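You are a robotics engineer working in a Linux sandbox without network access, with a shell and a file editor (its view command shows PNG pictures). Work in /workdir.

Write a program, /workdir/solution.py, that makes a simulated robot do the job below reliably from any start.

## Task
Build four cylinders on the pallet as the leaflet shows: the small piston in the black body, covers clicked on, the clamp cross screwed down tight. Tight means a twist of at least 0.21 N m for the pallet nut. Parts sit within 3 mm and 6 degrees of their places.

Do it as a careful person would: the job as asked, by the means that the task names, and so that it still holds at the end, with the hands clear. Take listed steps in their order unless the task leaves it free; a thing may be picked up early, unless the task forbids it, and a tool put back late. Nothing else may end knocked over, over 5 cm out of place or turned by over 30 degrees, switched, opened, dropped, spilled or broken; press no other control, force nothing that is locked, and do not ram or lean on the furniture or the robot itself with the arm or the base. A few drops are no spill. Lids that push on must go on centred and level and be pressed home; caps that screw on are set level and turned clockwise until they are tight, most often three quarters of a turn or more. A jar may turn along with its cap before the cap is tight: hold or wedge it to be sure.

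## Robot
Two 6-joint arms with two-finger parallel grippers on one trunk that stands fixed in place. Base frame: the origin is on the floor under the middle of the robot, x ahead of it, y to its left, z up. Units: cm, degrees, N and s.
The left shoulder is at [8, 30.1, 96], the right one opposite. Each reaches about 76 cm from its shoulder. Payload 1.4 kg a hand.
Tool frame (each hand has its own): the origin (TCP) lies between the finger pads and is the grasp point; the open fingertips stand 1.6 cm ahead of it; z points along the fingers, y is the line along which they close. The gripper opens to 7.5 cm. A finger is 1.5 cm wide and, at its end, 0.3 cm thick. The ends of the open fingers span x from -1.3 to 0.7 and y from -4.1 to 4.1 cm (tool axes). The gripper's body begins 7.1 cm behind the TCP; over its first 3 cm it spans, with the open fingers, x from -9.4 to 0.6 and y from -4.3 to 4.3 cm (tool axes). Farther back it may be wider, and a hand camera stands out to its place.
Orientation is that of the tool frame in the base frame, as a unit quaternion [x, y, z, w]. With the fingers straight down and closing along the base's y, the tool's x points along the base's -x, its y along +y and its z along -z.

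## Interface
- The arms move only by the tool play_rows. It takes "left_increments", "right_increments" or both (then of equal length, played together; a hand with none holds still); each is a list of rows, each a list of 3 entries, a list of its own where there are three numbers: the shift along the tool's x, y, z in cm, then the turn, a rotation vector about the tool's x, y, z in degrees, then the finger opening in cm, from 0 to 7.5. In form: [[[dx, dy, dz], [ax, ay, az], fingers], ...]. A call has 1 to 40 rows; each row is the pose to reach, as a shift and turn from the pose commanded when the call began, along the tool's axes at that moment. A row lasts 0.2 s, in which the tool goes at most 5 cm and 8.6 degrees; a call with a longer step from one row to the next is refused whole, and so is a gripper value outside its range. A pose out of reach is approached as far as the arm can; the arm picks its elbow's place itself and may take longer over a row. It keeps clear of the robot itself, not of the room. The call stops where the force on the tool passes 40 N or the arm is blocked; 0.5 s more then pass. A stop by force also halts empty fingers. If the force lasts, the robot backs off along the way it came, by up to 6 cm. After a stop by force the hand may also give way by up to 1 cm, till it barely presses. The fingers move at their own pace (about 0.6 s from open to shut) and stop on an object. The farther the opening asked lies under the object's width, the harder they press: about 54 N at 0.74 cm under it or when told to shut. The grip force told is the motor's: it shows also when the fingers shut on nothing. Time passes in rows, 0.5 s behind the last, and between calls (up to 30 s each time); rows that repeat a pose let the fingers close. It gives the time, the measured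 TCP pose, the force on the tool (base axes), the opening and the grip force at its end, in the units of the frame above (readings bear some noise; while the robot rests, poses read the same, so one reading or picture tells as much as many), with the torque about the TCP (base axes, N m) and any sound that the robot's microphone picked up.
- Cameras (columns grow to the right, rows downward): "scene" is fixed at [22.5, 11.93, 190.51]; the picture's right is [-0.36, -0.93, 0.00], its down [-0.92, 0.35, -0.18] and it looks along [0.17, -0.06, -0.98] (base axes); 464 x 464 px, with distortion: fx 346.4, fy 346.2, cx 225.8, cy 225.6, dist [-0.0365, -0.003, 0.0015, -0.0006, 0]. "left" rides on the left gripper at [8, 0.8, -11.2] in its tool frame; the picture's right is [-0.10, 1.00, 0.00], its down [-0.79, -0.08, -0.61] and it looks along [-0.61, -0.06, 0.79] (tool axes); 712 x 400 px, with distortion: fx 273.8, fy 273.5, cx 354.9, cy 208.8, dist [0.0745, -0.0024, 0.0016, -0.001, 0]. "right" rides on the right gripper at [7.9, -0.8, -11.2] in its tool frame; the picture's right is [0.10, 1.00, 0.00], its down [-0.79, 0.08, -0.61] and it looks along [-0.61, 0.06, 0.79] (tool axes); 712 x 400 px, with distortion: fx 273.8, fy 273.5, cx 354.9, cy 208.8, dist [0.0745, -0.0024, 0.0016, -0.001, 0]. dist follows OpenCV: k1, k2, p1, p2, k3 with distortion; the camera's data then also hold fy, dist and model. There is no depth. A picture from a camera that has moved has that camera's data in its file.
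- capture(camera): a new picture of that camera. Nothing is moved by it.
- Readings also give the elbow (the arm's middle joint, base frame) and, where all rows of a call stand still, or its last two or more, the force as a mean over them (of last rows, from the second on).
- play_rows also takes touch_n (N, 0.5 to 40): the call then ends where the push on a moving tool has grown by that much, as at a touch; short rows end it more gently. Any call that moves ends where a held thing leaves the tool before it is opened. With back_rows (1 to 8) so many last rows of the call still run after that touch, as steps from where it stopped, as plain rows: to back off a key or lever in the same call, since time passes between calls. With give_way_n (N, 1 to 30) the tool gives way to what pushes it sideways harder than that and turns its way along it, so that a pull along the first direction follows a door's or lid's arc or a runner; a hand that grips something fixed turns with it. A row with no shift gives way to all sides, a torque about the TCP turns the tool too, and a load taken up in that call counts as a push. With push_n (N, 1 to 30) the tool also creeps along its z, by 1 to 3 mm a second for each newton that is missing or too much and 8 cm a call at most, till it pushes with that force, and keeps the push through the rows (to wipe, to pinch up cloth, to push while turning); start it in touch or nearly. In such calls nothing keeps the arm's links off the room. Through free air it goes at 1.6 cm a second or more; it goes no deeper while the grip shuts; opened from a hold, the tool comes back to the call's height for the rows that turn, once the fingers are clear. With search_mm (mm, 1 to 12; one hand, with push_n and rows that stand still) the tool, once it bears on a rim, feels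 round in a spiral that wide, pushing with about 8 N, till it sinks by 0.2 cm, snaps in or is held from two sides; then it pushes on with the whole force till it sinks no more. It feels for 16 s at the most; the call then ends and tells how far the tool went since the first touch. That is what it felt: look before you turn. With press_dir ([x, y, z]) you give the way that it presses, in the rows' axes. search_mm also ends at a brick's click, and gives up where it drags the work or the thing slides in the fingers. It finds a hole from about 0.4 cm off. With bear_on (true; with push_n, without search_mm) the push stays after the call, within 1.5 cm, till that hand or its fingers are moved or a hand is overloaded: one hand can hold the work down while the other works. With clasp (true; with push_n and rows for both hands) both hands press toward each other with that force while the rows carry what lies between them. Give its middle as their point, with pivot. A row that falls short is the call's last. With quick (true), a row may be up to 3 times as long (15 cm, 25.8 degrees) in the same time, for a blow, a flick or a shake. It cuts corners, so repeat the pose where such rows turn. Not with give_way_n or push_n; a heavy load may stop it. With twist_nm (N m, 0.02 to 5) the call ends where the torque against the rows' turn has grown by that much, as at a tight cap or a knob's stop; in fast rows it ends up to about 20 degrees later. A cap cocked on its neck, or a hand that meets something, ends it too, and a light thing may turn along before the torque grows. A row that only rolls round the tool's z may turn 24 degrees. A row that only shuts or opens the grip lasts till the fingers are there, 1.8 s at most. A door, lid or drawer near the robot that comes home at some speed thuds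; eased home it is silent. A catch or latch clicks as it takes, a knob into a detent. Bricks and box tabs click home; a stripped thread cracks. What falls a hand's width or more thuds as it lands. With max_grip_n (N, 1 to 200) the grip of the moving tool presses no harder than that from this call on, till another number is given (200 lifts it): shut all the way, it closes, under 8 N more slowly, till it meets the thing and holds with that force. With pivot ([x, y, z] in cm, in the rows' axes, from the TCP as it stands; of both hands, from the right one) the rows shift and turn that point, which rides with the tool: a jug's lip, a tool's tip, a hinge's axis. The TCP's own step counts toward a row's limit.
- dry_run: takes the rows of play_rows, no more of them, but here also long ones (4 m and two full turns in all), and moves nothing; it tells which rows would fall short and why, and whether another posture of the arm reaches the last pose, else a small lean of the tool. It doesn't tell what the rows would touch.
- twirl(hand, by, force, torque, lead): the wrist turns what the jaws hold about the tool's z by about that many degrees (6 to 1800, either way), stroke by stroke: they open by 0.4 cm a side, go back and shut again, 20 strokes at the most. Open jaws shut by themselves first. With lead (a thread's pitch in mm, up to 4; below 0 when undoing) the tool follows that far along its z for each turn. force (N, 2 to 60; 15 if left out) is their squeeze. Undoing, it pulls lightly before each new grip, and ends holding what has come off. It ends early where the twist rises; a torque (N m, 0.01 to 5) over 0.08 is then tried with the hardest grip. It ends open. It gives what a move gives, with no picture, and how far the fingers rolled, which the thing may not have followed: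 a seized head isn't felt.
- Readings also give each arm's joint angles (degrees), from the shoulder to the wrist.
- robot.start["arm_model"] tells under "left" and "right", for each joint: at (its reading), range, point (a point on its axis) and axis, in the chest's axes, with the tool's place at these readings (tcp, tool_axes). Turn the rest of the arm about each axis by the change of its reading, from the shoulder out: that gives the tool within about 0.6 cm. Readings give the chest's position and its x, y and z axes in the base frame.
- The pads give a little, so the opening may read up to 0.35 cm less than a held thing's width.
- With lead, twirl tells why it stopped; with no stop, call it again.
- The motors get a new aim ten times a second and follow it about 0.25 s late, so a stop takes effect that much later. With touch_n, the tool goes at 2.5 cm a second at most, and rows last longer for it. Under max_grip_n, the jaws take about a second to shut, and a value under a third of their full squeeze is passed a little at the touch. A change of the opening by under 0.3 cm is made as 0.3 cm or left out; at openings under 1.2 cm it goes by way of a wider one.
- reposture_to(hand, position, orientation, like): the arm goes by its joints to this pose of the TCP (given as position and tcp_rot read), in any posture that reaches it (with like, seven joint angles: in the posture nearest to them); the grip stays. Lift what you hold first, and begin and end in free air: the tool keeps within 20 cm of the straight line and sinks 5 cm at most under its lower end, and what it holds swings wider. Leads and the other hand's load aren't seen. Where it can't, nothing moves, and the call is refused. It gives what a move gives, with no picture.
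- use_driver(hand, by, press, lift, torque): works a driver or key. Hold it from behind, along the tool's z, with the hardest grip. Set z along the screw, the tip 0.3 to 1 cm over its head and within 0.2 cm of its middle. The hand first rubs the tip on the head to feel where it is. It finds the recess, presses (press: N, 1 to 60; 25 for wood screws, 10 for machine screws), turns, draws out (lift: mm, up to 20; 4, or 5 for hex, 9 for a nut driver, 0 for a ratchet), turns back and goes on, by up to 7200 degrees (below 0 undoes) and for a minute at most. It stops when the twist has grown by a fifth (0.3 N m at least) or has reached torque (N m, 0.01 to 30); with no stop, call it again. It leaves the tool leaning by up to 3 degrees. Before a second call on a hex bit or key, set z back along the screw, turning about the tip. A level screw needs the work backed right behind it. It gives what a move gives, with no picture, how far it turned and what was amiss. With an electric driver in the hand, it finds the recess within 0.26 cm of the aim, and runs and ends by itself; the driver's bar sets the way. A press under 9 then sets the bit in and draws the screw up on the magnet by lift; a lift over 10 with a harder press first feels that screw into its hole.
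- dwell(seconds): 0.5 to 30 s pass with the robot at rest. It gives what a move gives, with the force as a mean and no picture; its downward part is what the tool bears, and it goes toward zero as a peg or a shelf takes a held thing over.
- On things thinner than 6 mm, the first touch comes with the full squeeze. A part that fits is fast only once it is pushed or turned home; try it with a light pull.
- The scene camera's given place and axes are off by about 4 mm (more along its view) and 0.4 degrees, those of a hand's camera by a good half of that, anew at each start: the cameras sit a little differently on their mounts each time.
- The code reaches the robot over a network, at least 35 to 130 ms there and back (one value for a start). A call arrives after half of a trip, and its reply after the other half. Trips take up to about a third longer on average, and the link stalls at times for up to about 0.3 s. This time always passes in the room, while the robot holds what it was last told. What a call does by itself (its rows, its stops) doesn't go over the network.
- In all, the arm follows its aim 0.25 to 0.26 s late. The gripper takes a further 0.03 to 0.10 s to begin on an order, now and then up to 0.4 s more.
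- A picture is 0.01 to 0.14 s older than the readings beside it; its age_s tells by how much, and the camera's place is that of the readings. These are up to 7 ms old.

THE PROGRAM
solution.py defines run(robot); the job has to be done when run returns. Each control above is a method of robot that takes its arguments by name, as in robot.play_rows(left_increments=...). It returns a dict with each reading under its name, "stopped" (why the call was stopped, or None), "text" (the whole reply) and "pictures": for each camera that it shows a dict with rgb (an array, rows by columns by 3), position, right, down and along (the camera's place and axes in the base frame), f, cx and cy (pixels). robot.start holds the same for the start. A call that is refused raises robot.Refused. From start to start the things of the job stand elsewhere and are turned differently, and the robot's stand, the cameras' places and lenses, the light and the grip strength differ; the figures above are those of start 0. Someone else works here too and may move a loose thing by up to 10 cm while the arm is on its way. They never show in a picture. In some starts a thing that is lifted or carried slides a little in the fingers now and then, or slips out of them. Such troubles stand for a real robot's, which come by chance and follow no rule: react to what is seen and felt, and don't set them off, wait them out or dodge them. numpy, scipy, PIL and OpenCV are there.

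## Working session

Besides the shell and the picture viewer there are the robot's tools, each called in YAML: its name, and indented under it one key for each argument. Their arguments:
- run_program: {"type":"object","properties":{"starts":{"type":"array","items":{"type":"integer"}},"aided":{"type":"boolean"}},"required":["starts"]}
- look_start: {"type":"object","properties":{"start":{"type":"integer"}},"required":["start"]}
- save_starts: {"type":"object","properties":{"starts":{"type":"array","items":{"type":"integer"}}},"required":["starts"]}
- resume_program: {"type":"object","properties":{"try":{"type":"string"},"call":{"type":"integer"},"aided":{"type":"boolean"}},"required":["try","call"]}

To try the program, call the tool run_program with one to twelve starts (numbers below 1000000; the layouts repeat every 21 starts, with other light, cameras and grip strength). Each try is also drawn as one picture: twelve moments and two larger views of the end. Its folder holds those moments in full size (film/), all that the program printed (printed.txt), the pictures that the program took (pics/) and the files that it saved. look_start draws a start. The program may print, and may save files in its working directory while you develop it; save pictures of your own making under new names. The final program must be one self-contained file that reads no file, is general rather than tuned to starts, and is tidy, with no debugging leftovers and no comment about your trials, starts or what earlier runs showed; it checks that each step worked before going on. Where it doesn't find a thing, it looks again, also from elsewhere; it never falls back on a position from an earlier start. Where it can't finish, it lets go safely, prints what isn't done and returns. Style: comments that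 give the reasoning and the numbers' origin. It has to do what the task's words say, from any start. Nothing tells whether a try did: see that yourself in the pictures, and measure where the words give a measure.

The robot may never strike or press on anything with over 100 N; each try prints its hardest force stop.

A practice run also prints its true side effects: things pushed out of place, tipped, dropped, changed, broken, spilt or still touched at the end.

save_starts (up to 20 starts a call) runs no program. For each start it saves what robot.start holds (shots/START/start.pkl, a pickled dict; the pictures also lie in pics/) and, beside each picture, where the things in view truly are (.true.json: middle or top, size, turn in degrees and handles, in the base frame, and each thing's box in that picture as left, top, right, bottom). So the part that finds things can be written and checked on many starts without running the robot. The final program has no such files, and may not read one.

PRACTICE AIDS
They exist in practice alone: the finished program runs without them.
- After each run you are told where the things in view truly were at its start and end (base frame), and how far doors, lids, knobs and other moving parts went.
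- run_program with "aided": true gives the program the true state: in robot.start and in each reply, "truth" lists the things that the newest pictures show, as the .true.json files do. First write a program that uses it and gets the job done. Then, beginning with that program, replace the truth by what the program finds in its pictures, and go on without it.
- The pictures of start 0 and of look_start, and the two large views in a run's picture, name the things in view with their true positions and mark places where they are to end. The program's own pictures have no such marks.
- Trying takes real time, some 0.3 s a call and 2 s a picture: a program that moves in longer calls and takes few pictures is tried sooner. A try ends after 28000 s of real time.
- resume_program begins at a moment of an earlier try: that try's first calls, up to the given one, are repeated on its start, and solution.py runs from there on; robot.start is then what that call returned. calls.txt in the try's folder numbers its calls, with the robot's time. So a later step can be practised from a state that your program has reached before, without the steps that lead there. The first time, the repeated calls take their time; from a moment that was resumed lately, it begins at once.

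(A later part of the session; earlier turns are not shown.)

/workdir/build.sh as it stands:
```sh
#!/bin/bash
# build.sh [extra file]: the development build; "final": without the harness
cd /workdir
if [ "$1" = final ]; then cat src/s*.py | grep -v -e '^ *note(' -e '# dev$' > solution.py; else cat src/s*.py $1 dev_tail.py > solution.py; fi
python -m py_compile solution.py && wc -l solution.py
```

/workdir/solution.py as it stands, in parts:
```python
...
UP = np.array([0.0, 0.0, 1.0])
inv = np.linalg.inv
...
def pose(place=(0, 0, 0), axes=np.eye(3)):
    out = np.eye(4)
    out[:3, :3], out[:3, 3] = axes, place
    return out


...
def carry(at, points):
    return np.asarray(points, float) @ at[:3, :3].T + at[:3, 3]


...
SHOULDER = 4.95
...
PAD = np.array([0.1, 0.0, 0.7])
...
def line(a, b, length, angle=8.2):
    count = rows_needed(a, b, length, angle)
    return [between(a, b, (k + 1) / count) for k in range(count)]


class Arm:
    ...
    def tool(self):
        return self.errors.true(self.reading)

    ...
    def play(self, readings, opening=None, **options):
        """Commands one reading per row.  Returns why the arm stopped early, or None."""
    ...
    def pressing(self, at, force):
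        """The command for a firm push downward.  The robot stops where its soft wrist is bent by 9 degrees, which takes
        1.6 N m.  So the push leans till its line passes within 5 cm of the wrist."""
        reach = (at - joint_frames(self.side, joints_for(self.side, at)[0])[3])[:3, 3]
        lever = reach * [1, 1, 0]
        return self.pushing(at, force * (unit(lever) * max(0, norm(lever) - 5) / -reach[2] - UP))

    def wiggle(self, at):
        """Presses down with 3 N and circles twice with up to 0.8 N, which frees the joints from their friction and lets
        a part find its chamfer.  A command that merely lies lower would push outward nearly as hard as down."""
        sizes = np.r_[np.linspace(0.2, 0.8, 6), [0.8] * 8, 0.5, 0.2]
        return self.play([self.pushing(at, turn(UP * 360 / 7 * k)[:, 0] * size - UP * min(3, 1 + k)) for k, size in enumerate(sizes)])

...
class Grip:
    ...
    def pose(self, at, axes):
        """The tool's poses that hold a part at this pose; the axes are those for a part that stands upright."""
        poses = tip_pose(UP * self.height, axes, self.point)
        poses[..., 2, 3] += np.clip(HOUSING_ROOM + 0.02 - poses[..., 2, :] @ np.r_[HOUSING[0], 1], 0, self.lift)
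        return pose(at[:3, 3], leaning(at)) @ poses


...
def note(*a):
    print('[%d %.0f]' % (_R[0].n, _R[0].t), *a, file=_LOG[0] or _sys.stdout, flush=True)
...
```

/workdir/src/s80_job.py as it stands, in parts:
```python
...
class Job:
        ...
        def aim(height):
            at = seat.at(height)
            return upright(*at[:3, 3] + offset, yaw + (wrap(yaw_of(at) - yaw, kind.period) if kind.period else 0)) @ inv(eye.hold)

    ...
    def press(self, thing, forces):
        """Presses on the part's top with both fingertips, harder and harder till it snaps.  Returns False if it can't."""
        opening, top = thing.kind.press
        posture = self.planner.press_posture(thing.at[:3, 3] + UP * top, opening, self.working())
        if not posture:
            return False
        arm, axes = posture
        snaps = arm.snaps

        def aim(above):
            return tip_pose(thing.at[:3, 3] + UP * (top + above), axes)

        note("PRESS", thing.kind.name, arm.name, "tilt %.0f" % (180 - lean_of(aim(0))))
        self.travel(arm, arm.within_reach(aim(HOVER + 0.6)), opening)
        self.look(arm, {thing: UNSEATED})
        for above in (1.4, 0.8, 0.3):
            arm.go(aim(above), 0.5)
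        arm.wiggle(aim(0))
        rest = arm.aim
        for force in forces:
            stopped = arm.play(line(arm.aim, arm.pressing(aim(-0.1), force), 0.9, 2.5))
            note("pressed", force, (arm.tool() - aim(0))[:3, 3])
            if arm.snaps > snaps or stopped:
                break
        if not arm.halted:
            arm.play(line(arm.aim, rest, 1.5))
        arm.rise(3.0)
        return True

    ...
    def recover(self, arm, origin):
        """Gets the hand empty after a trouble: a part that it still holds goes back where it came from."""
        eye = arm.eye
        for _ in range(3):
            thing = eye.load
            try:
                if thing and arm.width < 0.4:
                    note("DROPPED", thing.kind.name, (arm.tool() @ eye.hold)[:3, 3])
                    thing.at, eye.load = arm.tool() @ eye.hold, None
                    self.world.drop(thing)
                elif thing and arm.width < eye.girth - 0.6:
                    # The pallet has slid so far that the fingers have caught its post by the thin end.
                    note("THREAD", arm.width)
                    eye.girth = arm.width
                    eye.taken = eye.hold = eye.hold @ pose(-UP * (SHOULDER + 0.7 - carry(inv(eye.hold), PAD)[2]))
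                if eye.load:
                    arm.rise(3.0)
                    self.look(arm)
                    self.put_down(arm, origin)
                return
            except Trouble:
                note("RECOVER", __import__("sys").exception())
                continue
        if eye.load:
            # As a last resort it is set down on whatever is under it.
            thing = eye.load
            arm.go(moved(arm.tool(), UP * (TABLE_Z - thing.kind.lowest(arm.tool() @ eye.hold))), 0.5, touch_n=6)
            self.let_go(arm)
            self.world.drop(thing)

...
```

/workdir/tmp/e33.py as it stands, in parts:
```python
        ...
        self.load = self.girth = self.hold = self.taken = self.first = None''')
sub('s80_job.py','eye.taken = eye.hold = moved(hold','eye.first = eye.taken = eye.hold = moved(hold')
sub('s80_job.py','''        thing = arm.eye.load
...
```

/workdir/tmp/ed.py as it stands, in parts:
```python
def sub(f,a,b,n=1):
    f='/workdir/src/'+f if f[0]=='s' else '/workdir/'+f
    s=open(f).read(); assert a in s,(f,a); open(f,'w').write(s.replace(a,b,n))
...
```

```bash
cd /workdir && cat src/s55_find.py; cat tmp/lint.py; cat tmp/ed.py
```

```text
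# ---------------------------------------------------------------- finding parts in a picture


# The black body's wall shows a quarter of the wood's brightness, and the silver one's three quarters.  The pallet's
# low rings blur with its white, and show 0.45 and 0.9.
BLACK_WALL, BLACK_RING = 0.45, 0.66


def widened(pixels, size):
    return cv2.dilate(pixels.astype(np.uint8), np.ones((size, size))) > 0


def colour_maps(picture):
    """For each colour name, the pixels that may be of it.  Ratios between the channels hardly change in a shadow."""
    r, g, b = np.moveaxis(cv2.GaussianBlur(picture.rgb, (0, 0), 0.5) + 4, -1, 0)
    warm, yellow, bright = np.log(r / g), np.log(g / b), (r + g + b) / (COLOUR[WOOD].sum() + 12)
    wood = (abs(warm - 0.205) < 0.1) & (abs(yellow - 0.36) < 0.13) & (bright > 0.45) & (bright < 1.45)
    plain = (abs(warm - 0.03) < 0.17) & (abs(yellow) < 0.24)
    colourless = (abs(warm - 0.08) < 0.26) & (abs(yellow - 0.05) < 0.3)
    red = (warm > 0.6) & (yellow < 0.2)
    black = (bright < 0.56) & (yellow < 0.33) & (warm > -0.25)
    brass = (yellow > 0.52) & (warm > 0.18) & (warm < 0.7)
    maps = {"wood": wood, "white": plain & (bright > 0.85), "grey": plain & (bright > 0.3),
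            "dark grey": (abs(warm + 0.04) < 0.2) & (abs(yellow + 0.06) < 0.25) & (bright > 0.25) & (bright < 1.15),
            "red": red, "orange": (warm > 0.55) & (yellow > 0.1), "blue": (warm < -0.22) & (yellow < -0.25),
            "yellow": (yellow > 0.7) & (warm < 0.5), "black": black, "brass": brass,
            "colourless": colourless, "coal": colourless & (bright < BLACK_WALL + 0.05),
            "mirror": (bright > BLACK_WALL) & (abs(warm - 0.12) < 0.2) & (abs(yellow - 0.2) < 0.3)}
    maps.update({"not " + name: ~pixels for name, pixels in maps.items()})
    maps["steel"] = ~wood & ~brass & (abs(warm - 0.12) < 0.32)
    maps["metal"] = maps["steel"] | maps["mirror"]
    # A piston's head has a red seal round it, and lying brass has a pale highlight.
    maps["black or seal"] = black | (yellow < 0.25) & (warm > 0.3)
    maps["brass or seal"] = ((yellow > 0.5) | (yellow > 0.25) & (warm > 0.36)) & (warm < 0.65)
    maps["near red"] = widened(red, 9)
    return maps


class Search:
    """Tries each kind of part at all places of the bench top that one picture shows."""

    def __init__(self, picture, eye, solids):
        self.picture, self.eye, self.to_camera = picture, eye, inv(eye)
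        self.maps = colour_maps(picture)
        # How far away the known things and the fingers are, at every third pixel.
        u, v = np.meshgrid(np.arange(1, picture.width + 1, 3), np.arange(1, picture.height + 1, 3))
        self.rays = picture.rays(np.c_[u.ravel(), v.ravel()])
        self.known, self.margin = np.full(u.shape, 1e4, np.float32), 1.5
        self.explain(solids)

    def explain(self, solids):
        depth = cast(solids, self.rays)[0].reshape(self.known.shape).astype(np.float32)
        self.known = np.minimum(self.known, cv2.erode(depth, np.ones((3, 3))))

    def test(self, places, points, colour):
        """For points of a part at each place (x, y, yaw): how many can be seen, and how many of those have the colour."""
        c, s = np.cos(places[:, 2:]), np.sin(places[:, 2:])
        spots = np.stack([places[:, :1] + c * points[:, 0] - s * points[:, 1], places[:, 1:2] + s * points[:, 0] + c * points[:, 1],
                          TABLE_Z + points[:, 2] + 0 * c], -1)
        spots = carry(self.to_camera, spots)
        pixels = self.picture.project(spots)
        seen = self.picture.inside(pixels, 1) & (spots[..., 2] > 3)
        u, v = np.moveaxis(np.rint(pixels * seen[..., None]).astype(int), -1, 0)
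        seen &= self.known[v // 3, u // 3] > spots[..., 2] + self.margin
        return seen.sum(1), (seen & self.maps[colour][v, u]).sum(1)

    def grid(self, kind, middle, reach):
        """Places within reach of middle at which the kind is worth trying, each with the yaw toward the camera."""
        gap = np.clip(0.25 * kind.radius, 0.22, 0.5 if kind is CROSS else 0.9)
        x, y = [a.ravel() for a in np.meshgrid(*[np.arange(m - reach, m + reach, gap) for m in middle])]
        # Beyond 50 cm a spring is under 9 pixels wide, and within 18 degrees of level all things hide each other.
        away = np.hypot(x - self.eye[0, 3], y - self.eye[1, 3])
        near = (away < min(50 if kind.radius < 2.1 else 60, 3.1 * (self.eye[2, 3] - TABLE_Z))) & (np.hypot(x - middle[0], y - middle[1]) < reach)
        return np.c_[x, y, np.arctan2(self.eye[1, 3] - y, self.eye[0, 3] - x)][near]

    def places(self, kind):
        """Likely poses of the kind standing on the bench, the best first, with their scores."""
        places = self.grid(kind, (52, 5), 62)
        colour, points = kind.probes[0]
        if kind.period:
            hub = np.r_[ring(0.9, 1.0, 4)] if kind is CROSS else ring(4.0, 0.9, 8)
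            seen, right = self.test(places, hub, colour)
            places = places[(right >= 0.45 * seen) & (right >= 3)]
            yaws = np.radians(np.arange(0, min(kind.period, 180), 7.5))
            places = np.c_[np.repeat(places[:, :2], len(yaws), 0), np.tile(yaws, len(places))]
        else:
            places = places[self.test(places, points[[0, len(points) // 2]], colour)[1] > 0]
        score = np.ones(len(places))
        for colour, points in kind.probes + [("wood", kind.around)]:
            seen, right = self.test(places, points, colour)
            share = right / np.maximum(seen, 1)
            keep = (share >= (0.75 if colour == "wood" and not kind.period else 0.65)) & (seen >= 0.5 * len(points))
            places, score = places[keep], (score * share * (seen / len(points)) ** 0.2)[keep]
        found = []
        while len(places) and len(found) < kind.count + 2:
            best = places[score.argmax()]
            close = norm(places[:, :2] - best[:2], axis=1) < 1.5 * kind.radius
            # All places that do about as well surround the true one.
            top = close & (score > 0.93 * score.max())
            found.append((upright(*places[top, :2].mean(0), TABLE_Z, np.degrees(best[2])), score.max()))
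            places, score = places[~close], score[~close]
        return found

    def wood_at(self, spots, height=0.0):
        """Which of these places (x, y) show bare wood, or wood behind them if they lie higher."""
        return self.test(np.c_[spots, np.zeros(len(spots))], UP[None] * height, "wood")[1] > 0


def coils(picture, at, solids):
    """A spring is as long as it is wide, so only its turns tell which way it lies; they show from within 22 cm.  For this
    pose in the camera's frame: how much the grey changes across where they should run, and how much along."""
    facing = np.degrees(np.arctan2(*inv(at)[1::-1, 3]))
    own = np.concatenate([ring(0.7, z, 7, facing + side - 40, facing + side + 40) for z in np.linspace(0.25, 1.3, 12) for side in (0, 180)])
    points = carry(at, own)
    pixels = picture.project(points)[:, None]
    along = unit(picture.project(carry(at, own + 0.01 * np.cross(UP, own)))[:, None] - pixels)
    seen = picture.inside(pixels[:, 0]) & (cast(solids, points / points[:, 2:])[0] > points[:, 2])
    return np.array([seen @ abs(picture.sample(picture.rgb, pixels + way / 2) - picture.sample(picture.rgb, pixels - way / 2)).sum((1, 2))
                     for way in (along[..., ::-1] * [1, -1], along)]) + 1


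class LooseSearch(Search):
    """One picture, made ready for the search for a part that may have fallen: it tells where it shows something new."""

    def __init__(self, picture, eye, room, hand, kind):
        super().__init__(picture, eye, [])
        self.room, self.hand = room, hand
        depth, stuff, _, which = cast(room + hand, self.rays)
        # Such a part may touch the known things.
        self.known, self.margin = depth.reshape(self.known.shape), -0.4
        # New is what differs from the usual colour of the surface that should show there: by 12 % in hue or 30 % in light.
        # Metal may show any light.
        small = cv2.resize(picture.rgb, self.known.shape[::-1], interpolation=cv2.INTER_AREA)
        colour, surfaces = np.log(small.reshape(-1, 3) + 4), which * len(COLOUR) + stuff
        for surface in np.unique(surfaces):
            own = surfaces == surface
            colour[own] -= np.log(COLOUR[WOOD] + 4) if stuff[own][0] == WOOD else np.median(colour[own], 0)
        new = (abs(np.diff(colour)).max(1) > 0.12) | (abs(colour.mean(1)) > 0.3) & ~np.isin(stuff, METALS)
        new = cv2.resize(np.uint8(new & (stuff != FINGER)).reshape(self.known.shape), (picture.width, picture.height), interpolation=cv2.INTER_NEAREST)
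        new = cv2.morphologyEx(new, cv2.MORPH_OPEN, np.ones((5, 5)))
        self.maps.update({"new": new > 0, "near new": widened(new, 15)})
        if kind is SMALL_PISTON:
            # Lying brass is as bright as the wood in one place and as dark as its shadow in the next, so it is painted flat.
            self.picture = copy.copy(picture)
            self.picture.expose(np.where((self.maps["brass or seal"] & (new > 0))[..., None], 0.7 * COLOUR[BRASS], picture.raw * picture.gain))

    def coils(self, at):
        return coils(self.picture, self.to_camera @ at, self.room + self.hand)

    def fit(self, kind, at, doubt, reaches, search=0):
        """A fit of the part alone.  The known things have told the camera's place to 0.05 cm and 0.08 degrees."""
        doubt = block_diag(np.diag(np.repeat([0.05, 0.08], 3) ** 2), doubt)
        return Fit(self.picture, [(kind.shape, self.to_camera @ at)], doubt, self.room, self.hand, reaches, search)


def has_colours(searches, kind, at):
    """Whether enough shows of a part at this pose, and has its colours.  A fit may have strayed onto another thing's edges."""
    for colour, points, least in kind.core:
        seen, right = np.sum([search.test(np.zeros((1, 3)), carry(at, points) - UP * TABLE_Z, colour) for search in searches], (0, 2))
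        shown = seen >= 0.25 * len(points)
        if shown and right < (least - 0.1) * seen:
            return False
    return shown


def loose_poses(searches, kind, grid, columns):
    """Tries a part in all the ways that it can lie at the places of the grid, on the bench or on top of the columns (x, y,
    top, radius).  Returns the poses that best suit the colours of all pictures, the best first."""
    found = []
    # The heights of the bench, the base plate, the pallet, its rings, a body and a cover.
    for floor in (0, 1.0, 1.8, 2.6, 5.0, 5.9):
        under = columns[abs(columns[:, 2] - TABLE_Z - floor) < 0.45]
        borne = grid[(norm(grid[:, None, :2] - under[:, :2], axis=-1) < under[:, 3] + 0.5 * kind.radius).any(1) | (floor == 0)]
        # A round part leans any way by its yaw alone.
        for lean, way in itertools.product(kind.leans if len(borne) else (), (0, 90, 180, 270)):
            if way and not (lean and kind.period):
                continue
            rest = pose(axes=turn(turn(UP * way)[:, 1] * lean)) @ pose(-UP * kind.core[-1][1][:, 2].mean())
            lift = UP * (floor - kind.lowest(rest))
            rest, places = moved(rest, lift), borne[sum(search.test(borne, lift[None], "near new")[1] for search in searches) > 0]
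            yaws = np.arange(0, kind.period, 7.5) if kind.period else np.arange(0, 360 if lean % 180 else 1, 15)
            places = np.c_[np.repeat(places[:, :2], len(yaws), 0), np.tile(np.radians(yaws), len(places))]
            score = np.ones(len(places))
            for colour, points, least in kind.core:
                seen, right = np.sum([search.test(places, carry(rest, points), colour) for search in searches], 0)
                keep = (right >= least * seen) & (seen >= 0.5 * len(points))
                places, score = places[keep], (score * right / np.maximum(seen, 1) * (seen / len(points)) ** 0.2)[keep]
            for _ in range(8):
                if len(places):
                    best = places[score.argmax()]
                    away = norm(places[:, :2] - best[:2], axis=1)
                    close = (away < 0.7 * kind.radius) & (abs(wrap(np.degrees(places[:, 2] - best[2]))) < 25)
                    top = close & (places[:, 2] == best[2]) & (score > 0.97 * score.max())
                    found.append((score.max(), upright(*places[top, :2].mean(0), TABLE_Z, np.degrees(best[2])) @ rest))
                    # Other places get their turn too.
                    places, score = places[~close], (score * np.where(away < 3, 0.9, 1))[~close]
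    return [at for _, at in sorted(found, key=lambda one: -one[0])]


def landing_spread(at):
    """How far a part may lie from a guessed pose (cm, degrees).  An upright one is held so by what it stands on."""
    return (0.15, 1.5) if lean_of(at) < 3 else (0.3, 8.0)


class LooseFit:
    """One pose of a part, fitted to several pictures in turn.  It tells the share of the outline that is found, the
    outline's length, and how many more of the inner edges are found than the quarter that the grain feigns."""

    def __init__(self, searches, kind, at, spread=(0.7, 10.0)):
        doubt = np.diag(np.repeat(spread, 3) ** 2)
        self.kind, self.share, self.count, self.inner = kind, 0, 0, 0
        for reaches, search in itertools.product([(13, 8, 5, 3) if kind.period else (6, 4, 3), (2,)], searches):
            pixels = search.picture.focal[0] * np.sqrt(np.trace(doubt[:3, :3])) / norm((at - search.eye)[:3, 3])
            fit = search.fit(kind, at, doubt, reaches, int(min(pixels, 16)) if pixels > 5 else 0)
            if fit.counts[0] >= 6 and fit.shares[0] < 0.35:
                return
            at, doubt = at @ step_pose(fit.state[6:]), fit.doubt[6:, 6:] + np.diag(np.repeat([0.03, 0.5], 3) ** 2)
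        self.at, found = at, 0
        for search in searches:
            fit = search.fit(kind, at, np.diag(np.repeat([0.02, 0.3], 3) ** 2), (2,))
            if fit.edges:
                outline = fit.edges.weight * fit.edges.change
                found, self.count = found + outline @ fit.found, self.count + outline.sum()
                self.inner += (fit.found - 0.25) @ ~fit.edges.change
        self.share = found / max(self.count, 1)

    def merit(self):
        return (self.share - least_share(self.kind)) * self.count + 0.15 * self.inner


import ast,builtins,sys
t=ast.parse(open('/workdir/solution.py').read())
top=set(dir(builtins))
for n in ast.walk(t):
    if isinstance(n,(ast.FunctionDef,ast.ClassDef)): top.add(n.name)
    elif isinstance(n,ast.Name) and isinstance(n.ctx,ast.Store): top.add(n.id)
    elif isinstance(n,ast.arg): top.add(n.arg)
    elif isinstance(n,(ast.Import,ast.ImportFrom)): top|={(a.asname or a.name).split('.')[0] for a in n.names}
    elif isinstance(n,ast.ExceptHandler) and n.name: top.add(n.name)
print('undefined',{n.id for n in ast.walk(t) if isinstance(n,ast.Name) and n.id not in top})
used={n.id for n in ast.walk(t) if isinstance(n,ast.Name) and isinstance(n.ctx,ast.Load)}|{n.attr for n in ast.walk(t) if isinstance(n,ast.Attribute) and isinstance(n.ctx,ast.Load)}
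print('unused',{n.name for n in ast.walk(t) if isinstance(n,(ast.FunctionDef,ast.ClassDef)) and n.name not in used and n.name[0]!='_'}|{n.id for n in ast.walk(t) if isinstance(n,ast.Name) and n.id not in used and n.id!='_'}|{n.attr for n in ast.walk(t) if isinstance(n,ast.Attribute) and n.attr not in used})
def sub(f,a,b,n=1):
    f='/workdir/src/'+f if f[0]=='s' else '/workdir/'+f
    s=open(f).read(); assert a in s,(f,a); open(f,'w').write(s.replace(a,b,n))
def span(f,a,b,new):
    f='/workdir/src/'+f if f[0]=='s' else '/workdir/'+f
    s=open(f).read(); i=s.index(a); j=s.index(b,i) if b else len(s); open(f,'w').write(s[:i]+new+s[j:])
```

```bash
cd /workdir && cp -r src old/src_ctx13 && cat > tmp/e34.py <<'EOF'
from ed import *
sub('s80_job.py','''        arm.wiggle(aim(0))
        rest = arm.aim
        for force in forces:
            stopped = arm.play(line(arm.aim, arm.pressing(aim(-0.1), force), 0.9, 2.5))
            note("pressed", force, (arm.tool() - aim(0))[:3, 3])
            if arm.snaps > snaps or stopped:
                break
''','''        stopped = arm.wiggle(aim(0))
        rest = arm.aim
        for force in forces:
            if arm.snaps > snaps or stopped:
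                break
            stopped = arm.play(line(arm.aim, arm.pressing(aim(-0.1), force), 0.9, 2.5))
            note("pressed", force, (arm.tool() - aim(0))[:3, 3])
''')
sub('s80_job.py','''                    eye.taken = eye.hold = eye.hold @ pose(-UP * (SHOULDER + 0.7 - carry(inv(eye.hold), PAD)[2]))
''','''                    slide = SHOULDER + 0.7 - carry(inv(eye.hold), PAD)[2]
                    eye.first = eye.taken = eye.hold = eye.hold @ pose(-UP * slide)
''')
EOF
cd tmp && python e34.py && cd .. && ./build.sh final && python tmp/lint.py; awk 'length>120' solution.py | wc -l; for f in src/s*.py; do grep -v -e '^ *note(' $f | awk -v f=$f 'length>120{n++} END{print f, n+0}'; done; grep -n "note\|dev" solution.py | head
```

```text
2635 solution.py
undefined set()
unused {'run'}
131
src/s00_head.py 0
src/s10_geom.py 1
src/s20_shape.py 0
src/s30_parts.py 10
src/s40_fit.py 4
src/s45_hand.py 3
src/s50_kin.py 3
src/s55_find.py 15
src/s60_world.py 27
src/s65_room.py 5
src/s70_arm.py 11
src/s75_plan.py 24
src/s80_job.py 28
1179:        # The first search along each edge reaches over two standard deviations of where the things show.
```

```bash
cd /workdir && cat > tmp/e35.py <<'EOF'
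from ed import *
sub('s80_job.py','''        stopped = arm.wiggle(aim(0))
        rest = arm.aim
        for force in forces:
            if arm.snaps > snaps or stopped:
                break
            stopped = arm.play(line(arm.aim, arm.pressing(aim(-0.1), force), 0.9, 2.5))
''','''        arm.wiggle(aim(0))
        rest = arm.aim
        for force in forces:
            if arm.snaps > snaps or arm.play(line(arm.aim, arm.pressing(aim(-0.1), force), 0.9, 2.5)):
                break
''')
EOF
cd tmp && python e35.py && cd .. && ./build.sh final && cp solution.py tmp/before_tidy.py && for f in src/s[1-5]*.py; do awk -v f=$(basename $f .py | cut -c1-3) 'length>120 && !/^ *note\(/{print f":"NR": "$0}' $f; done
```

```text
2634 solution.py
s10:68:     a = np.radians(np.linspace(first, first + 360, count, endpoint=False) if last is None else np.linspace(first, last, count))
s30:26:     grip: its width between the fingers, and the usual and the greatest height of the lowest finger corner over its underside.
s30:48:         """The leans at which it may come to rest after a fall, and groups of points inside it with their colour.  Let go
s30:52:         self.core = [(colour, np.array(at, float), 0.6) for colour, at in core] + [("new", np.concatenate([at for _, at in core]), 0.3)]
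s30:70:     return [(x * half_x, y * half_y, z) for x in (-1, -0.5, 0, 0.5, 1) for y in (-1, -0.4, 0.4, 1) if 1 in (abs(x), abs(y))]
s30:121:     kind.shows(near_side(2.7), (top, np.r_[ring(1.7, BODY_TOP, 10), ring(0.8, BODY_TOP, 3)]), (wall, ring(1.7, 0.8, 7, -70, 70)),
s30:131:     return kind.falls((0, 25, 60, 80, 98, 115), 15, *zip(colours, (rings(radius - 0.1, 0.1, 0.6), rings(0.35, 1.5, 2.5, 3.5, 4.4))))
s30:163: SPRING = Kind("spring", 4, Shape().lathe(COIL, [(0, FOOT), (0.8, FOOT), (0.8, 1.48), (0, 1.48)]), [(0, 0, 0.8, 1.6)], (1.6, 0.35, 0.6))
s30:168: COVER = Kind("cover", 4, Shape().lathe(BLUE, [(0.535, FOOT), (1.53, FOOT), (1.53, PLUG), (1.975, PLUG), (1.975, COVER_TOP),
s30:174: NUT = Kind("nut", 1, Shape().lathe(YELLOW, [(0.43, FOOT), (0.98, FOOT), (0.98, 0.35), (0.745, 0.35), (0.745, 1.45), (1.57, 1.45),
s30:175:                                             (1.57, 2.6), (0.43, 2.6), (0.43, FOOT)]), [(0, 0, 1.6, 2.6)], (3.2, 1.0, 1.6))
s40:23:         """A lens blurs light, not grey levels.  Only in light (about their square) does a blurred edge stay in place."""
s40:78:     return steps[1:-1] + (steps[1] - steps[0]) / 2 * (after - before) / np.maximum(2 * at - before - after, 1e-6) * peak, at * peak
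s40:155:         light = sum(self.picture.sample(self.picture.light, line + k * along[:, None]) for k in (-1.2, 0, 1.2)).clip(1) / 3
s40:200:                 self.poses = [motion @ at @ step_pose(self.state[6 + 6 * i:12 + 6 * i]) for i, (_, at) in enumerate(things)]
s45:7: FINGER_OUTLINE = np.array([(0.75, 2.13, -4.88), (0.75, 1.29, -2.88), (0.75, 0.68, -1.42), (0.75, 0.22, 1.14), (0.77, 0.0, 1.34),
s45:37:     pieces = [(a + share * (b - a), np.tile(unit(b - a), (8, 1))) for a, b in zip(FINGER_OUTLINE[:-1], FINGER_OUTLINE[1:])
s45:55:         state += np.linalg.solve(slopes.T @ (slopes * weight[:, None]) + prior, slopes.T @ (weight * place[j]) - prior @ state)
s50:23:              pose((0, 0, UPPER_ARM), turn([0, q[2] - FOREARM_BEND, 0])), pose((0, 0, FOREARM), turn([0, q[3] + FOREARM_BEND, 0])),
s50:55:     return at if stretch < 51.59 and (JOINT_LOW <= q).all() and (q <= JOINT_HIGH).all() else tool_for(side, q.clip(JOINT_LOW, JOINT_HIGH))
s50:64:     SPREAD = np.r_[[1.5, 1.5, 1.5, 3.5, 3.5, 3.5], [0.6] * 3, [0.6] * 3, [0.25] * 3, [0.4] * 3, [0.6] * 3, [0.07] * 3, [0.12] * 3]
s55:56:         """For points of a part at each place (x, y, yaw): how many can be seen, and how many of those have the colour."""
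s55:58:         spots = np.stack([places[:, :1] + c * points[:, 0] - s * points[:, 1], places[:, 1:2] + s * points[:, 0] + c * points[:, 1],
s55:73:         near = (away < min(50 if kind.radius < 2.1 else 60, 3.1 * (self.eye[2, 3] - TABLE_Z))) & (np.hypot(x - middle[0], y - middle[1]) < reach)
s55:110:     """A spring is as long as it is wide, so only its turns tell which way it lies; they show from within 22 cm.  For this
s55:113:     own = np.concatenate([ring(0.7, z, 7, facing + side - 40, facing + side + 40) for z in np.linspace(0.25, 1.3, 12) for side in (0, 180)])
s55:118:     return np.array([seen @ abs(picture.sample(picture.rgb, pixels + way / 2) - picture.sample(picture.rgb, pixels - way / 2)).sum((1, 2))
s55:131:         # New is what differs from the usual colour of the surface that should show there: by 12 % in hue or 30 % in light.
s55:139:         new = cv2.resize(np.uint8(new & (stuff != FINGER)).reshape(self.known.shape), (picture.width, picture.height), interpolation=cv2.INTER_NEAREST)
s55:143:             # Lying brass is as bright as the wood in one place and as dark as its shadow in the next, so it is painted flat.
s55:145:             self.picture.expose(np.where((self.maps["brass or seal"] & (new > 0))[..., None], 0.7 * COLOUR[BRASS], picture.raw * picture.gain))
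s55:157:     """Whether enough shows of a part at this pose, and has its colours.  A fit may have strayed onto another thing's edges."""
s55:159:         seen, right = np.sum([search.test(np.zeros((1, 3)), carry(at, points) - UP * TABLE_Z, colour) for search in searches], (0, 2))
s55:167:     """Tries a part in all the ways that it can lie at the places of the grid, on the bench or on top of the columns (x, y,
s55:173:         borne = grid[(norm(grid[:, None, :2] - under[:, :2], axis=-1) < under[:, 3] + 0.5 * kind.radius).any(1) | (floor == 0)]
s55:180:             rest, places = moved(rest, lift), borne[sum(search.test(borne, lift[None], "near new")[1] for search in searches) > 0]
```

```bash
cd /workdir && for f in src/s[6-8]*.py; do awk -v f=$(basename $f .py | cut -c1-3) 'length>120 && !/^ *note\(/{print f":"NR": "$0}' $f; done; cat tmp/dump.py; ls tmp/*.py | tr '\n' ' '; cat dev.py | head -40
```

```text
s60:18:         # The thing in the fingers and its width there.  Its pose in the tool frame: now, when it last slid, and at first.
s60:22:         """A covariance for steps of the load in its own frame, from their spread at the pads: level along the pads, across
s60:23:         them, and up.  Every part is gripped by a round wall, so it turns about its own axis as easily as between the pads."""
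s60:43:         return hand_solids(inv(eye.mount), eye.opening) + ([(eye.load.kind.shape, inv(eye.mount) @ eye.hold)] if eye.load else [])
s60:49:         """Whether things are well in view, and yet none of them fits.  With fixed, only those count that can't have moved."""
s60:96:         """A part that has been found.  It is a missing one, if it lies where that stood or there would be too many otherwise."""
s60:151:         """The camera's place is reckoned from the tool's reading, since it is by that reading that the hand is steered."""
s60:171:             if norm(middle) < 55 and (view.picture.inside(view.picture.project(corners), 0) & (corners[:, 2] > 3)).any():
s60:193:         shifts = [np.sqrt(np.trace(doubt[:3, :3]) + np.trace(doubt[6 + 6 * i:9 + 6 * i, 6 + 6 * i:9 + 6 * i])) / norm(at[:3, 3])
s60:197:         fit = Fit(view.picture, solids, doubt, self.background(view, things), view.hand(), reaches, int(min(pixels, 40)) if pixels > 8 else 0)
s60:217:             other = Fit(view.picture, [(eye.load.kind.close_up, first)], block_diag(1e-6 * np.eye(6), loose), self.background(view),
s60:271:         points = carry(inv(camera) @ at, np.concatenate([ring(radius, z, 7, facing - 55, facing + 55) for z in heights]))
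s60:273:         seen = view.picture.inside(pixels) & (cast(self.background(view) + view.hand(), points / points[:, 2:])[0] > points[:, 2] - 0.3)
s60:285:             thing.shades += [(shade - BLACK_RING) * (1 if stuff == SILVER else -1) for spot, stuff in NESTS if stuff != RED
s60:291:         """Only its pins tell the base plate's ends apart.  Returns how many more edges speak for its yaw than against."""
s60:294:         fits = [Fit(view.picture, [(PIN_PAIR, at @ upright(0, 0, 0, yaw))], doubt, room, view.hand(), (2, 2)) for yaw in (0, 180)]
s60:307:         change[own] += Errors.SPREAD ** 2 * (slopes[:6, own].T @ np.linalg.solve(slopes[:6, own] * Errors.SPREAD ** 2 @ slopes[:6, own].T, left_over))
s60:326:         doubt = np.diag(np.r_[[0.01] * 6, 0.5, 0.5, 0.05 + 1.5 * loose, [0.2 + 4 * loose] * 2, 5.0 if kind.period else 0.01] ** 2)
s60:335:         """Adds the standing parts of these kinds that the view shows and that aren't known yet, and drops those that are gone."""
s60:341:             if all(search.wood_at(carry(thing.at, ring(0.6 * radius, 0, 6))[:, :2], height).all() for height in (0, top)):
s60:346:                 if score < (0.85 if kind is SPRING else 0.6) or any(norm(at[:2, 3] - place) < 3 for place in self.shunned(kind)):
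s60:350:                 apart = all(norm((t.at - at)[:2, 3]) > max(t.kind.columns[0, 2], kind.columns[0, 2]) + 0.7 for t in self.standing() if not t.misses)
s60:355:                     self.things = [t for t in self.things if not (t.misses and norm(t.at[:2, 3] - at[:2, 3]) < kind.width / 2 + 1)]
s60:373:         """The pose in which a part that may have fallen fits the pictures best, or None.  It is near one of the seats or
s60:374:         guesses, or within reach of middle and not at a place that has been checked.  In its seat, metal mirrors the body."""
s60:379:         fits = [LooseFit(searches, kind, at) for at in loose_poses(searches, kind, grid, columns)[:60 + 15 * len(searches)]]
s60:383:         best = next((fit for fit in fits if any(norm((fit.at - at)[:3, 3]) < 0.4 for at in seats) or has_colours(searches, kind, fit.at)), None)
s65:8: # The camera's housing lies behind its lens, which is at x = 8 and z = -11.2; its size was felt by lowering it onto the bench.
s65:9: HOUSING = np.array([(x, y, z) for x, z in ((10.1, -12.6), (9.4, -11.6), (8.6, -10.6), (7.1, -11.8)) for y in (-2.2, -0.7, 0.7, 2.2)])
s65:20:             points += [(x, side * (opening / 2 + y), z, 0.02 + 0.1 * (1.4 - z)) for side in (1, -1) for y in (inner, outer + 0.1)]
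s65:30:     points = np.concatenate([ring(r, z, 8) + [x, y, 0] for x, y, r, top in kind.columns[::1 + len(kind.columns) // 40] for z in (0, top)])
s65:66:         i, j = np.moveaxis(np.rint((spots[..., :2] - self.CORNER) / self.CELL).astype(int).clip(0, np.array(self.SIZE) - 1), -1, 0)
s70:127:         """The command that makes the soft joints push with this force (N, base axes) while the tool is held at a reading."""
s70:129:         slopes = [(tool_for(self.side, q + 0.1 * e) - tool_for(self.side, q))[:3, 3] / 100 / np.radians(0.1) for e in np.eye(6)]
s70:146:         return self.play([self.pushing(at, turn(UP * 360 / 7 * k)[:, 0] * size - UP * min(3, 1 + k)) for k, size in enumerate(sizes)])
s70:149:         """Straight up.  A stop leaves the robot's own command known to a centimetre only; in free air the tool shows it."""
s70:181:         lowest = max(max(min(at[2, 3], 88.0), at[2, 3] + TABLE_Z + 5.6 - carry(at, points[:, :3])[:, 2].min()) for at in (start, goal))
s70:186:             true = np.array([self.errors.true(across[0]) @ inv(across[0]), self.errors.true(across[-1]) @ inv(across[-1])])
s70:194:         pace = np.cumsum([0] + [max(norm((b - a)[:3, 3]) / (3.6 if self.eye.load else 4.5), norm(turn_of(inv(a) @ b)) / 7.8)
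s70:196:         marks = np.r_[0.4, np.linspace(0.4, pace[-1] - 0.4, int(pace[-1] + 0.2) + 1)[1:], pace[-1]] if pace[-1] > 1 else pace[-1:]
s70:208:         """A picture and its reading.  After a move the wrist may tremble for a second, which throws a picture off by degrees
s70:209:         though the readings hardly show it.  So each is checked against a second one, till enough in a row have been steady."""
s70:223:         """A picture, taken into what is known.  One that doesn't fit is taken again; if the fixed things still don't show
s75:30:     higher up as the camera needs to clear the bench.  The straight arm (51.5 cm) may then fall short by what the fingertips
s75:31:     still catch, and by the 0.4 cm to which its reach is known.  Friction lets it come no nearer its aim than 0.25 cm."""
s75:56:         """The tool's poses that have the pads' middle at the place, or as near as the fingertips can come to the floor."""
s75:67:         return self.over(place, max(self.kind.lowest(at), TABLE_Z, place[2] - self.depth - 0.15), np.stack([x, y, np.cross(x, y)], -1))
s75:71:     """One carrying of a part: the arm, its grip, the tool's axes where it takes the part, and the part's pose at the end."""
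s75:74:         self.cost, self.thing, self.arm, self.grip, self.axes, self.goal, self.last = cost, thing, arm, grip, axes, goal, last
s75:98:     """For each turn of the part (in steps of YAWS from 0): the cost of the best pair of grips, its tilt and first yaw."""
s75:107:     return np.where(abs(wrap(YAWS + 180 - needed, kind.period)) <= 2.5, 0, np.inf) if kind.period else np.zeros(len(YAWS))
s75:123:         return Room(np.concatenate([own] + [columns_of(t) for t in self.world.standing() if t is not thing and t not in without]))
s75:129:         return Room(np.r_[columns_of(base), columns_of(Thing(PALLET, moved(base.at, UP * BASE_TOP), None)), np.c_[stacks, [2.0] * 4]])
s75:135:         return {arm: pose_costs(arm, poses, room, kind.width + gap, rise, askew, stretch_most=grip.stretch) for arm in self.arms}
s75:141:         """A few free places on the bench near the liked one, each with the cost of the turns (as in join): infinite where
s75:157:             fits = (room.clearance(poses, points) > (1.0 if kind.period else 2.2)) & bare[cells[..., 0], cells[..., 1]].all(1)
s75:170:                             upright(*goal[:3, 3], yaw_of(leaning(thing.at).T @ thing.at[:3, :3]) + YAWS[k] + 180), last))
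s75:201:         return self.hop(thing, self.costs(thing.kind, thing.at, self.room_round(thing)), leaves, np.where(YAWS == -180, 0, np.inf), goal, True)
s75:209:         spots = [(at, fits + self.least_cost(kind, at, final)) for at, fits in self.spots(thing, room, root + unit(out) * min(norm(out), 54), 4.0, 16)
s75:214:                 hop = cheapest(self.hop(thing, takes, self.costs(kind, at, room, far=far), rest, at, far=far) for at, rest in spots)
s75:235:         """A hop toward standing a fallen round part up.  Where it lies close by something, the fingers open less, go less
s75:243:         """The hop that swings the hand about the line on which its fingers close, till the part stands.  Where no swing is
s75:251:         met = np.any([(np.hypot(x, y) < r + 0.1) & (-0.2 < z) & (z < top + 0.2) for _, _, r, top in kind.columns], (0, -1))
s75:271:                     hops.append(Hop(cost.min(), thing, arm, grip, SWING_AXES[tilt, yaw], moved(goal, UP * (TABLE_Z - low)), False))
s75:278:         costs = np.array([pose_costs(arm, poses, self.room(axis=place), opening, HOVER) + (arm is not liked) for arm in self.arms])
s75:291:         """The arm, the tilt and the last and first yaw of the strokes that turn the nut: up to 120 degrees long, and well
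s75:295:             costs = pose_costs(arm, Grip(NUT).pose(pose(place), GRIP_AXES), self.room(axis=place), NUT.width + SWING_GAP, 3.0, 0, 46.5)
s80:25:         """The poses in which a part may end that falls straight onto the seat.  A piston may jam in the bore, at 12 degrees
s80:27:         ways = ((0.9, 12, (0, 0, -0.36)), (1.05, 22, (0, 0, -0.36)), (2.1, 45, (-0.4, 0, -0.2))) if self.kind in PISTONS else ()
s80:29:             self.at(height) @ pose(axes=turn(UP * yaw) @ turn([0, lean, 0])) @ pose(foot) for height, lean, foot in ways for yaw in range(0, 360, 24)]
s80:38:         """Whether a part at this pose is home.  The task allows 0.3 cm and 6 degrees; a picture tells them to 0.1 cm and a degree."""
s80:55:         self.to_do = ["the pallet on the pins", "the bodies in their rings", "the pistons", "the springs", "the covers clicked on",
s80:115:         kinds = [kind for kind in KINDS if sum(not t.misses for t in self.world.all_of(kind)) < kind.count and kind not in self.world.dropped]
s80:127:         tilt = np.clip(np.degrees(np.arctan2(norm(out) - distance + 8, 25)) - 30 + np.clip(distance - 42, 0, 20), -15, 30)
s80:145:         """Places and yaws to look for a part: from three sides round where the last ones have gone from, then all over the bench."""
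s80:146:         near = [place + by for place in self.world.gone.get(kind, [])[-count:] for by in ((0, 0), (-7, 7), (-7, -7), (8, 0))]
s80:151:         """The part that this view shows lying about, or None.  One outline suits many poses, so three more views decide."""
s80:160:             searches = [world.loose_search((self.look_at if kind.period else self.peer)(spot, yaw), kind) for yaw in (40, 0, -40)]
s80:181:             found = (self.spot_fallen(self.look_at(place, yaw), kind, place, checked, seats) for place, yaw in self.outposts(kind, 1))
s80:201:         """The cheapest hop that makes one of these parts easier to take, or None.  Each gets so many such hops at most."""
s80:209:         """The first hop for the free part of the right kind that is easiest to bring.  A fallen one comes first, since it
s80:228:         """Closes the fingers on the part.  Returns False where it or its neighbours weren't where they had been seen."""
s80:248:         self.travel(arm, arm.within_reach(moved(grip(), UP * max(4.5, kind.height - hop.grip.height + 1.5))), hop.grip.opening)
s80:280:             return upright(*at[:3, 3] + offset, yaw + (wrap(yaw_of(at) - yaw, kind.period) if kind.period else 0)) @ inv(eye.hold)
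s80:299:         the joints back by the same amount only while they keep their direction, so a miss at the end means a new run."""
s80:338:         """Presses on the part's top with both fingertips, harder and harder till it snaps.  Returns False if it can't."""
s80:369:         """The part's pose as the hand over it sees it, or else from two other sides; None if it isn't there.  Of a spring
s80:372:             view = self.look_at(thing.at[:2, 3], yaw, {thing: UNSEATED}) if yaw else self.look(self.working(), {thing: UNSEATED})
s80:379:             if thing.kind in PISTONS and (at is None or not seat.fits(at) or at[2, 3] < seat.at(seat.home)[2, 3] - 0.25):
s80:389:         best = max((LooseFit(searches, piston.kind, at, landing_spread(at)) for at in seat.landings()), key=LooseFit.merit)
s80:396:         """Sets a piston upright that has jammed in its bore; pulled out, it could lift the body.  Returns False if it can't."""
s80:445:         arcs = [arm.tool() @ arm.eye.hold @ upright(0, 0, -0.15, -by) @ inv(arm.eye.hold) for by in np.arange(7.5, 61, 7.5)]
s80:624:                 hop = self.make_way([t for kind in KINDS[2:] if self.world.placed(kind) < kind.count for t in self.free(kind)
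s80:625:                                      if not kind.fallen(t.at) and self.planner.least_cost(kind, t.at, room) > HOP_COST], 2)
s80:645:         self.fill([Seat(SMALL_PISTON if body.kind is BODIES[BLACK] else LARGE_PISTON, body, middle, BORE_FLOOR, 2.8, slack=0.8) for body in bodies])
# dump.py RUN sol.py : replays, stores the world before and after each look
import sys,os,pickle,copy; sys.path.insert(0,'/workdir')
import dev,numpy as np
run,sol=sys.argv[1:3]
os.makedirs('/workdir/tmp/ds/'+run,exist_ok=True); os.chdir('/workdir/tmp/ds/'+run)
src=open(sol).read().replace("cv2.imwrite('look/","0 and cv2.imwrite('look/")
S={}; exec(compile(src,sol,'exec'),S)
out=[]
def snap(w):
    ix=lambda t: w.things.index(t) if t in w.things else None
    return copy.deepcopy(dict(things=[{**vars(t),'kind':t.kind.name} for t in w.things],doubt=w.doubt.astype(np.float64),
      eyes=[dict(mount=e.mount,given_mount=e.given_mount,gain=e.gain,opening=e.opening,hold=e.hold,taken=e.taken,load=ix(e.load),values=e.errors.values,posture=e.errors.posture) for e in w.eyes]))
ov=S['World'].open_view; ln=S['World'].learn; cur={}
def open_view(self,eye,data,rd):
    cur.clear(); cur.update(n=S['_R'][0].n,eye=self.eyes.index(eye),before=snap(self),read=rd); return ov(self,eye,data,rd)
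def learn(self,view,scatter=None):
    ln(self,view,scatter); a=snap(self); del a['doubt']
    out.append({**cur,'after':a,'tool':view.camera()@np.linalg.inv(view.eye.mount),'scatter':{self.things.index(t):v for t,v in (scatter or {}).items() if t in self.things},
       'shares':{self.things.index(t):(view.shares[t],view.counts[t]) for t in view.shares if t in self.things}})
S['World'].open_view,S['World'].learn=open_view,learn
r=dev.Replay('/workdir/runs/'+run,*map(int,sys.argv[3:]))
try: S['run'](r)
except r.End: pass
pickle.dump(out,open('looks.pkl','wb')); print(run,len(out))
tmp/a1.py tmp/age.py tmp/age2.py tmp/age3.py tmp/age4.py tmp/b1.py tmp/b2.py tmp/b3.py tmp/b4.py tmp/ba.py tmp/before_tidy.py tmp/c1.py tmp/c2.py tmp/c3.py tmp/c4.py tmp/c5.py tmp/c6.py tmp/cnt.py tmp/crop.py tmp/d1.py tmp/dr.py tmp/ds.py tmp/dump.py tmp/e1.py tmp/e2.py tmp/e3.py tmp/e30.py tmp/e31.py tmp/e32.py tmp/e33.py tmp/e34.py tmp/e35.py tmp/e4.py tmp/e5.py tmp/e6.py tmp/e7.py tmp/e8.py tmp/e9.py tmp/ed.py tmp/ev.py tmp/ex.py tmp/ex_base.py tmp/ex_cam.py tmp/ex_drop.py tmp/ex_ins.py tmp/ex_pist.py tmp/ex_short.py tmp/f1.py tmp/fake.py tmp/fl.py tmp/fl2.py tmp/fl3.py tmp/fl4.py tmp/hl.py tmp/k1.py tmp/lag.py tmp/lint.py tmp/m1.py tmp/m2.py tmp/pc.py tmp/pc2.py tmp/pc3.py tmp/pc4.py tmp/pc5.py tmp/pc6.py tmp/pins.py tmp/pk1.py tmp/pk2.py tmp/pm.py tmp/pr.py tmp/press.py tmp/q1.py tmp/replay.py tmp/seal.py tmp/seal2.py tmp/seal3.py tmp/servo.py tmp/servo2.py tmp/sp1.py tmp/sp2.py tmp/sv.py tmp/sv2.py tmp/sv3.py tmp/t1.py tmp/t2.py tmp/t3.py tmp/t4.py tmp/x1.py tmp/x2.py tmp/x3.py tmp/x4.py import json,glob,pickle,cv2
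import numpy as np
from scipy.spatial.transform import Rotation as Rot
def load(i): return pickle.load(open(f'/workdir/shots/{i}/start.pkl','rb'))
def truth(i): return json.load(open(f'/workdir/shots/{i}/pics/000_scene.true.json'))['things']
def KD(p): return np.array([[p['f'],0,p['cx']],[0,p['fy'],p['cy']],[0,0,1.]]),np.array(p['dist'],float)
def camR(p): return np.array([p['right'],p['down'],p['along']],float).T
def proj(p,X):
    K,D=KD(p); Xc=(np.atleast_2d(X)-np.array(p['position']))@camR(p)
    return cv2.projectPoints(Xc.astype(float),np.zeros(3),np.zeros(3),K,D)[0][:,0]
def ray(p,uv):
    K,D=KD(p); n=cv2.undistortPoints(np.array(uv,float).reshape(-1,1,2),K,D)[:,0]
    return np.c_[n,np.ones(len(n))]@camR(p).T
def onz(p,uv,z):
    d=ray(p,uv); o=np.array(p['position']); return o+d*((z-o[2])/d[:,2])[:,None]
def topview(p,z=74,x0=15,x1=100,y0=-60,y1=75,s=6):
    xs=np.arange(x1,x0,-1/s); ys=np.arange(y1,y0,-1/s)
    X,Y=np.meshgrid(xs,ys,indexing='ij')
    uv=proj(p,np.c_[X.ravel(),Y.ravel(),np.full(X.size,z)]).reshape(*X.shape,2).astype(np.float32)
    return cv2.remap(p['rgb'],uv[...,0],uv[...,1],cv2.INTER_CUBIC)
def pics(run):
    L=pickle.load(open(glob.glob(f'/workdir/runs/{run:03d}_*')[0]+'/log.pkl','rb'))
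    return {e[1]:e[3] for e in L if e[0]=='pic'},L
def montage(ims,cols=2,name='/workdir/tmp/a.png',labels=None,flip=True,scale=1):
    ims=[np.ascontiguousarray(i[::-1,::-1] if flip else i) for i in ims]
    if scale!=1: ims=[cv2.resize(i,None,fx=scale,fy=scale,interpolation=cv2.INTER_CUBIC) for i in ims]
    H=max(i.shape[0] for i in ims); W=max(i.shape[1] for i in ims)
    ims=[np.pad(i,((0,H-i.shape[0]),(0,W-i.shape[1]),(0,0))) for i in ims]
    if labels:
        for i,l in zip(ims,labels): cv2.putText(i,str(l),(4,16),0,0.55,(255,255,0),1,cv2.LINE_AA)
    while len(ims)%cols: ims.append(np.zeros_like(ims[0]))
    cv2.imwrite(name,np.vstack([np.hstack(ims[i:i+cols]) for i in range(0,len(ims),cols)])[:,:,::-1])
def circ(c,r,n=48):
    a=np.linspace(0,2*np.pi,n,endpoint=False); return np.array(c)+np.c_[r*np.cos(a),r*np.sin(a),0*a]
def overlay(p,T):
    im=p['rgb'].copy()
    for t in T:
        c=t['centre']; 
        if ((np.array(c)-p['position'])@p['along'])<3: continue
        if t['name'] in('cylinder pallet','clamp cross'):
```

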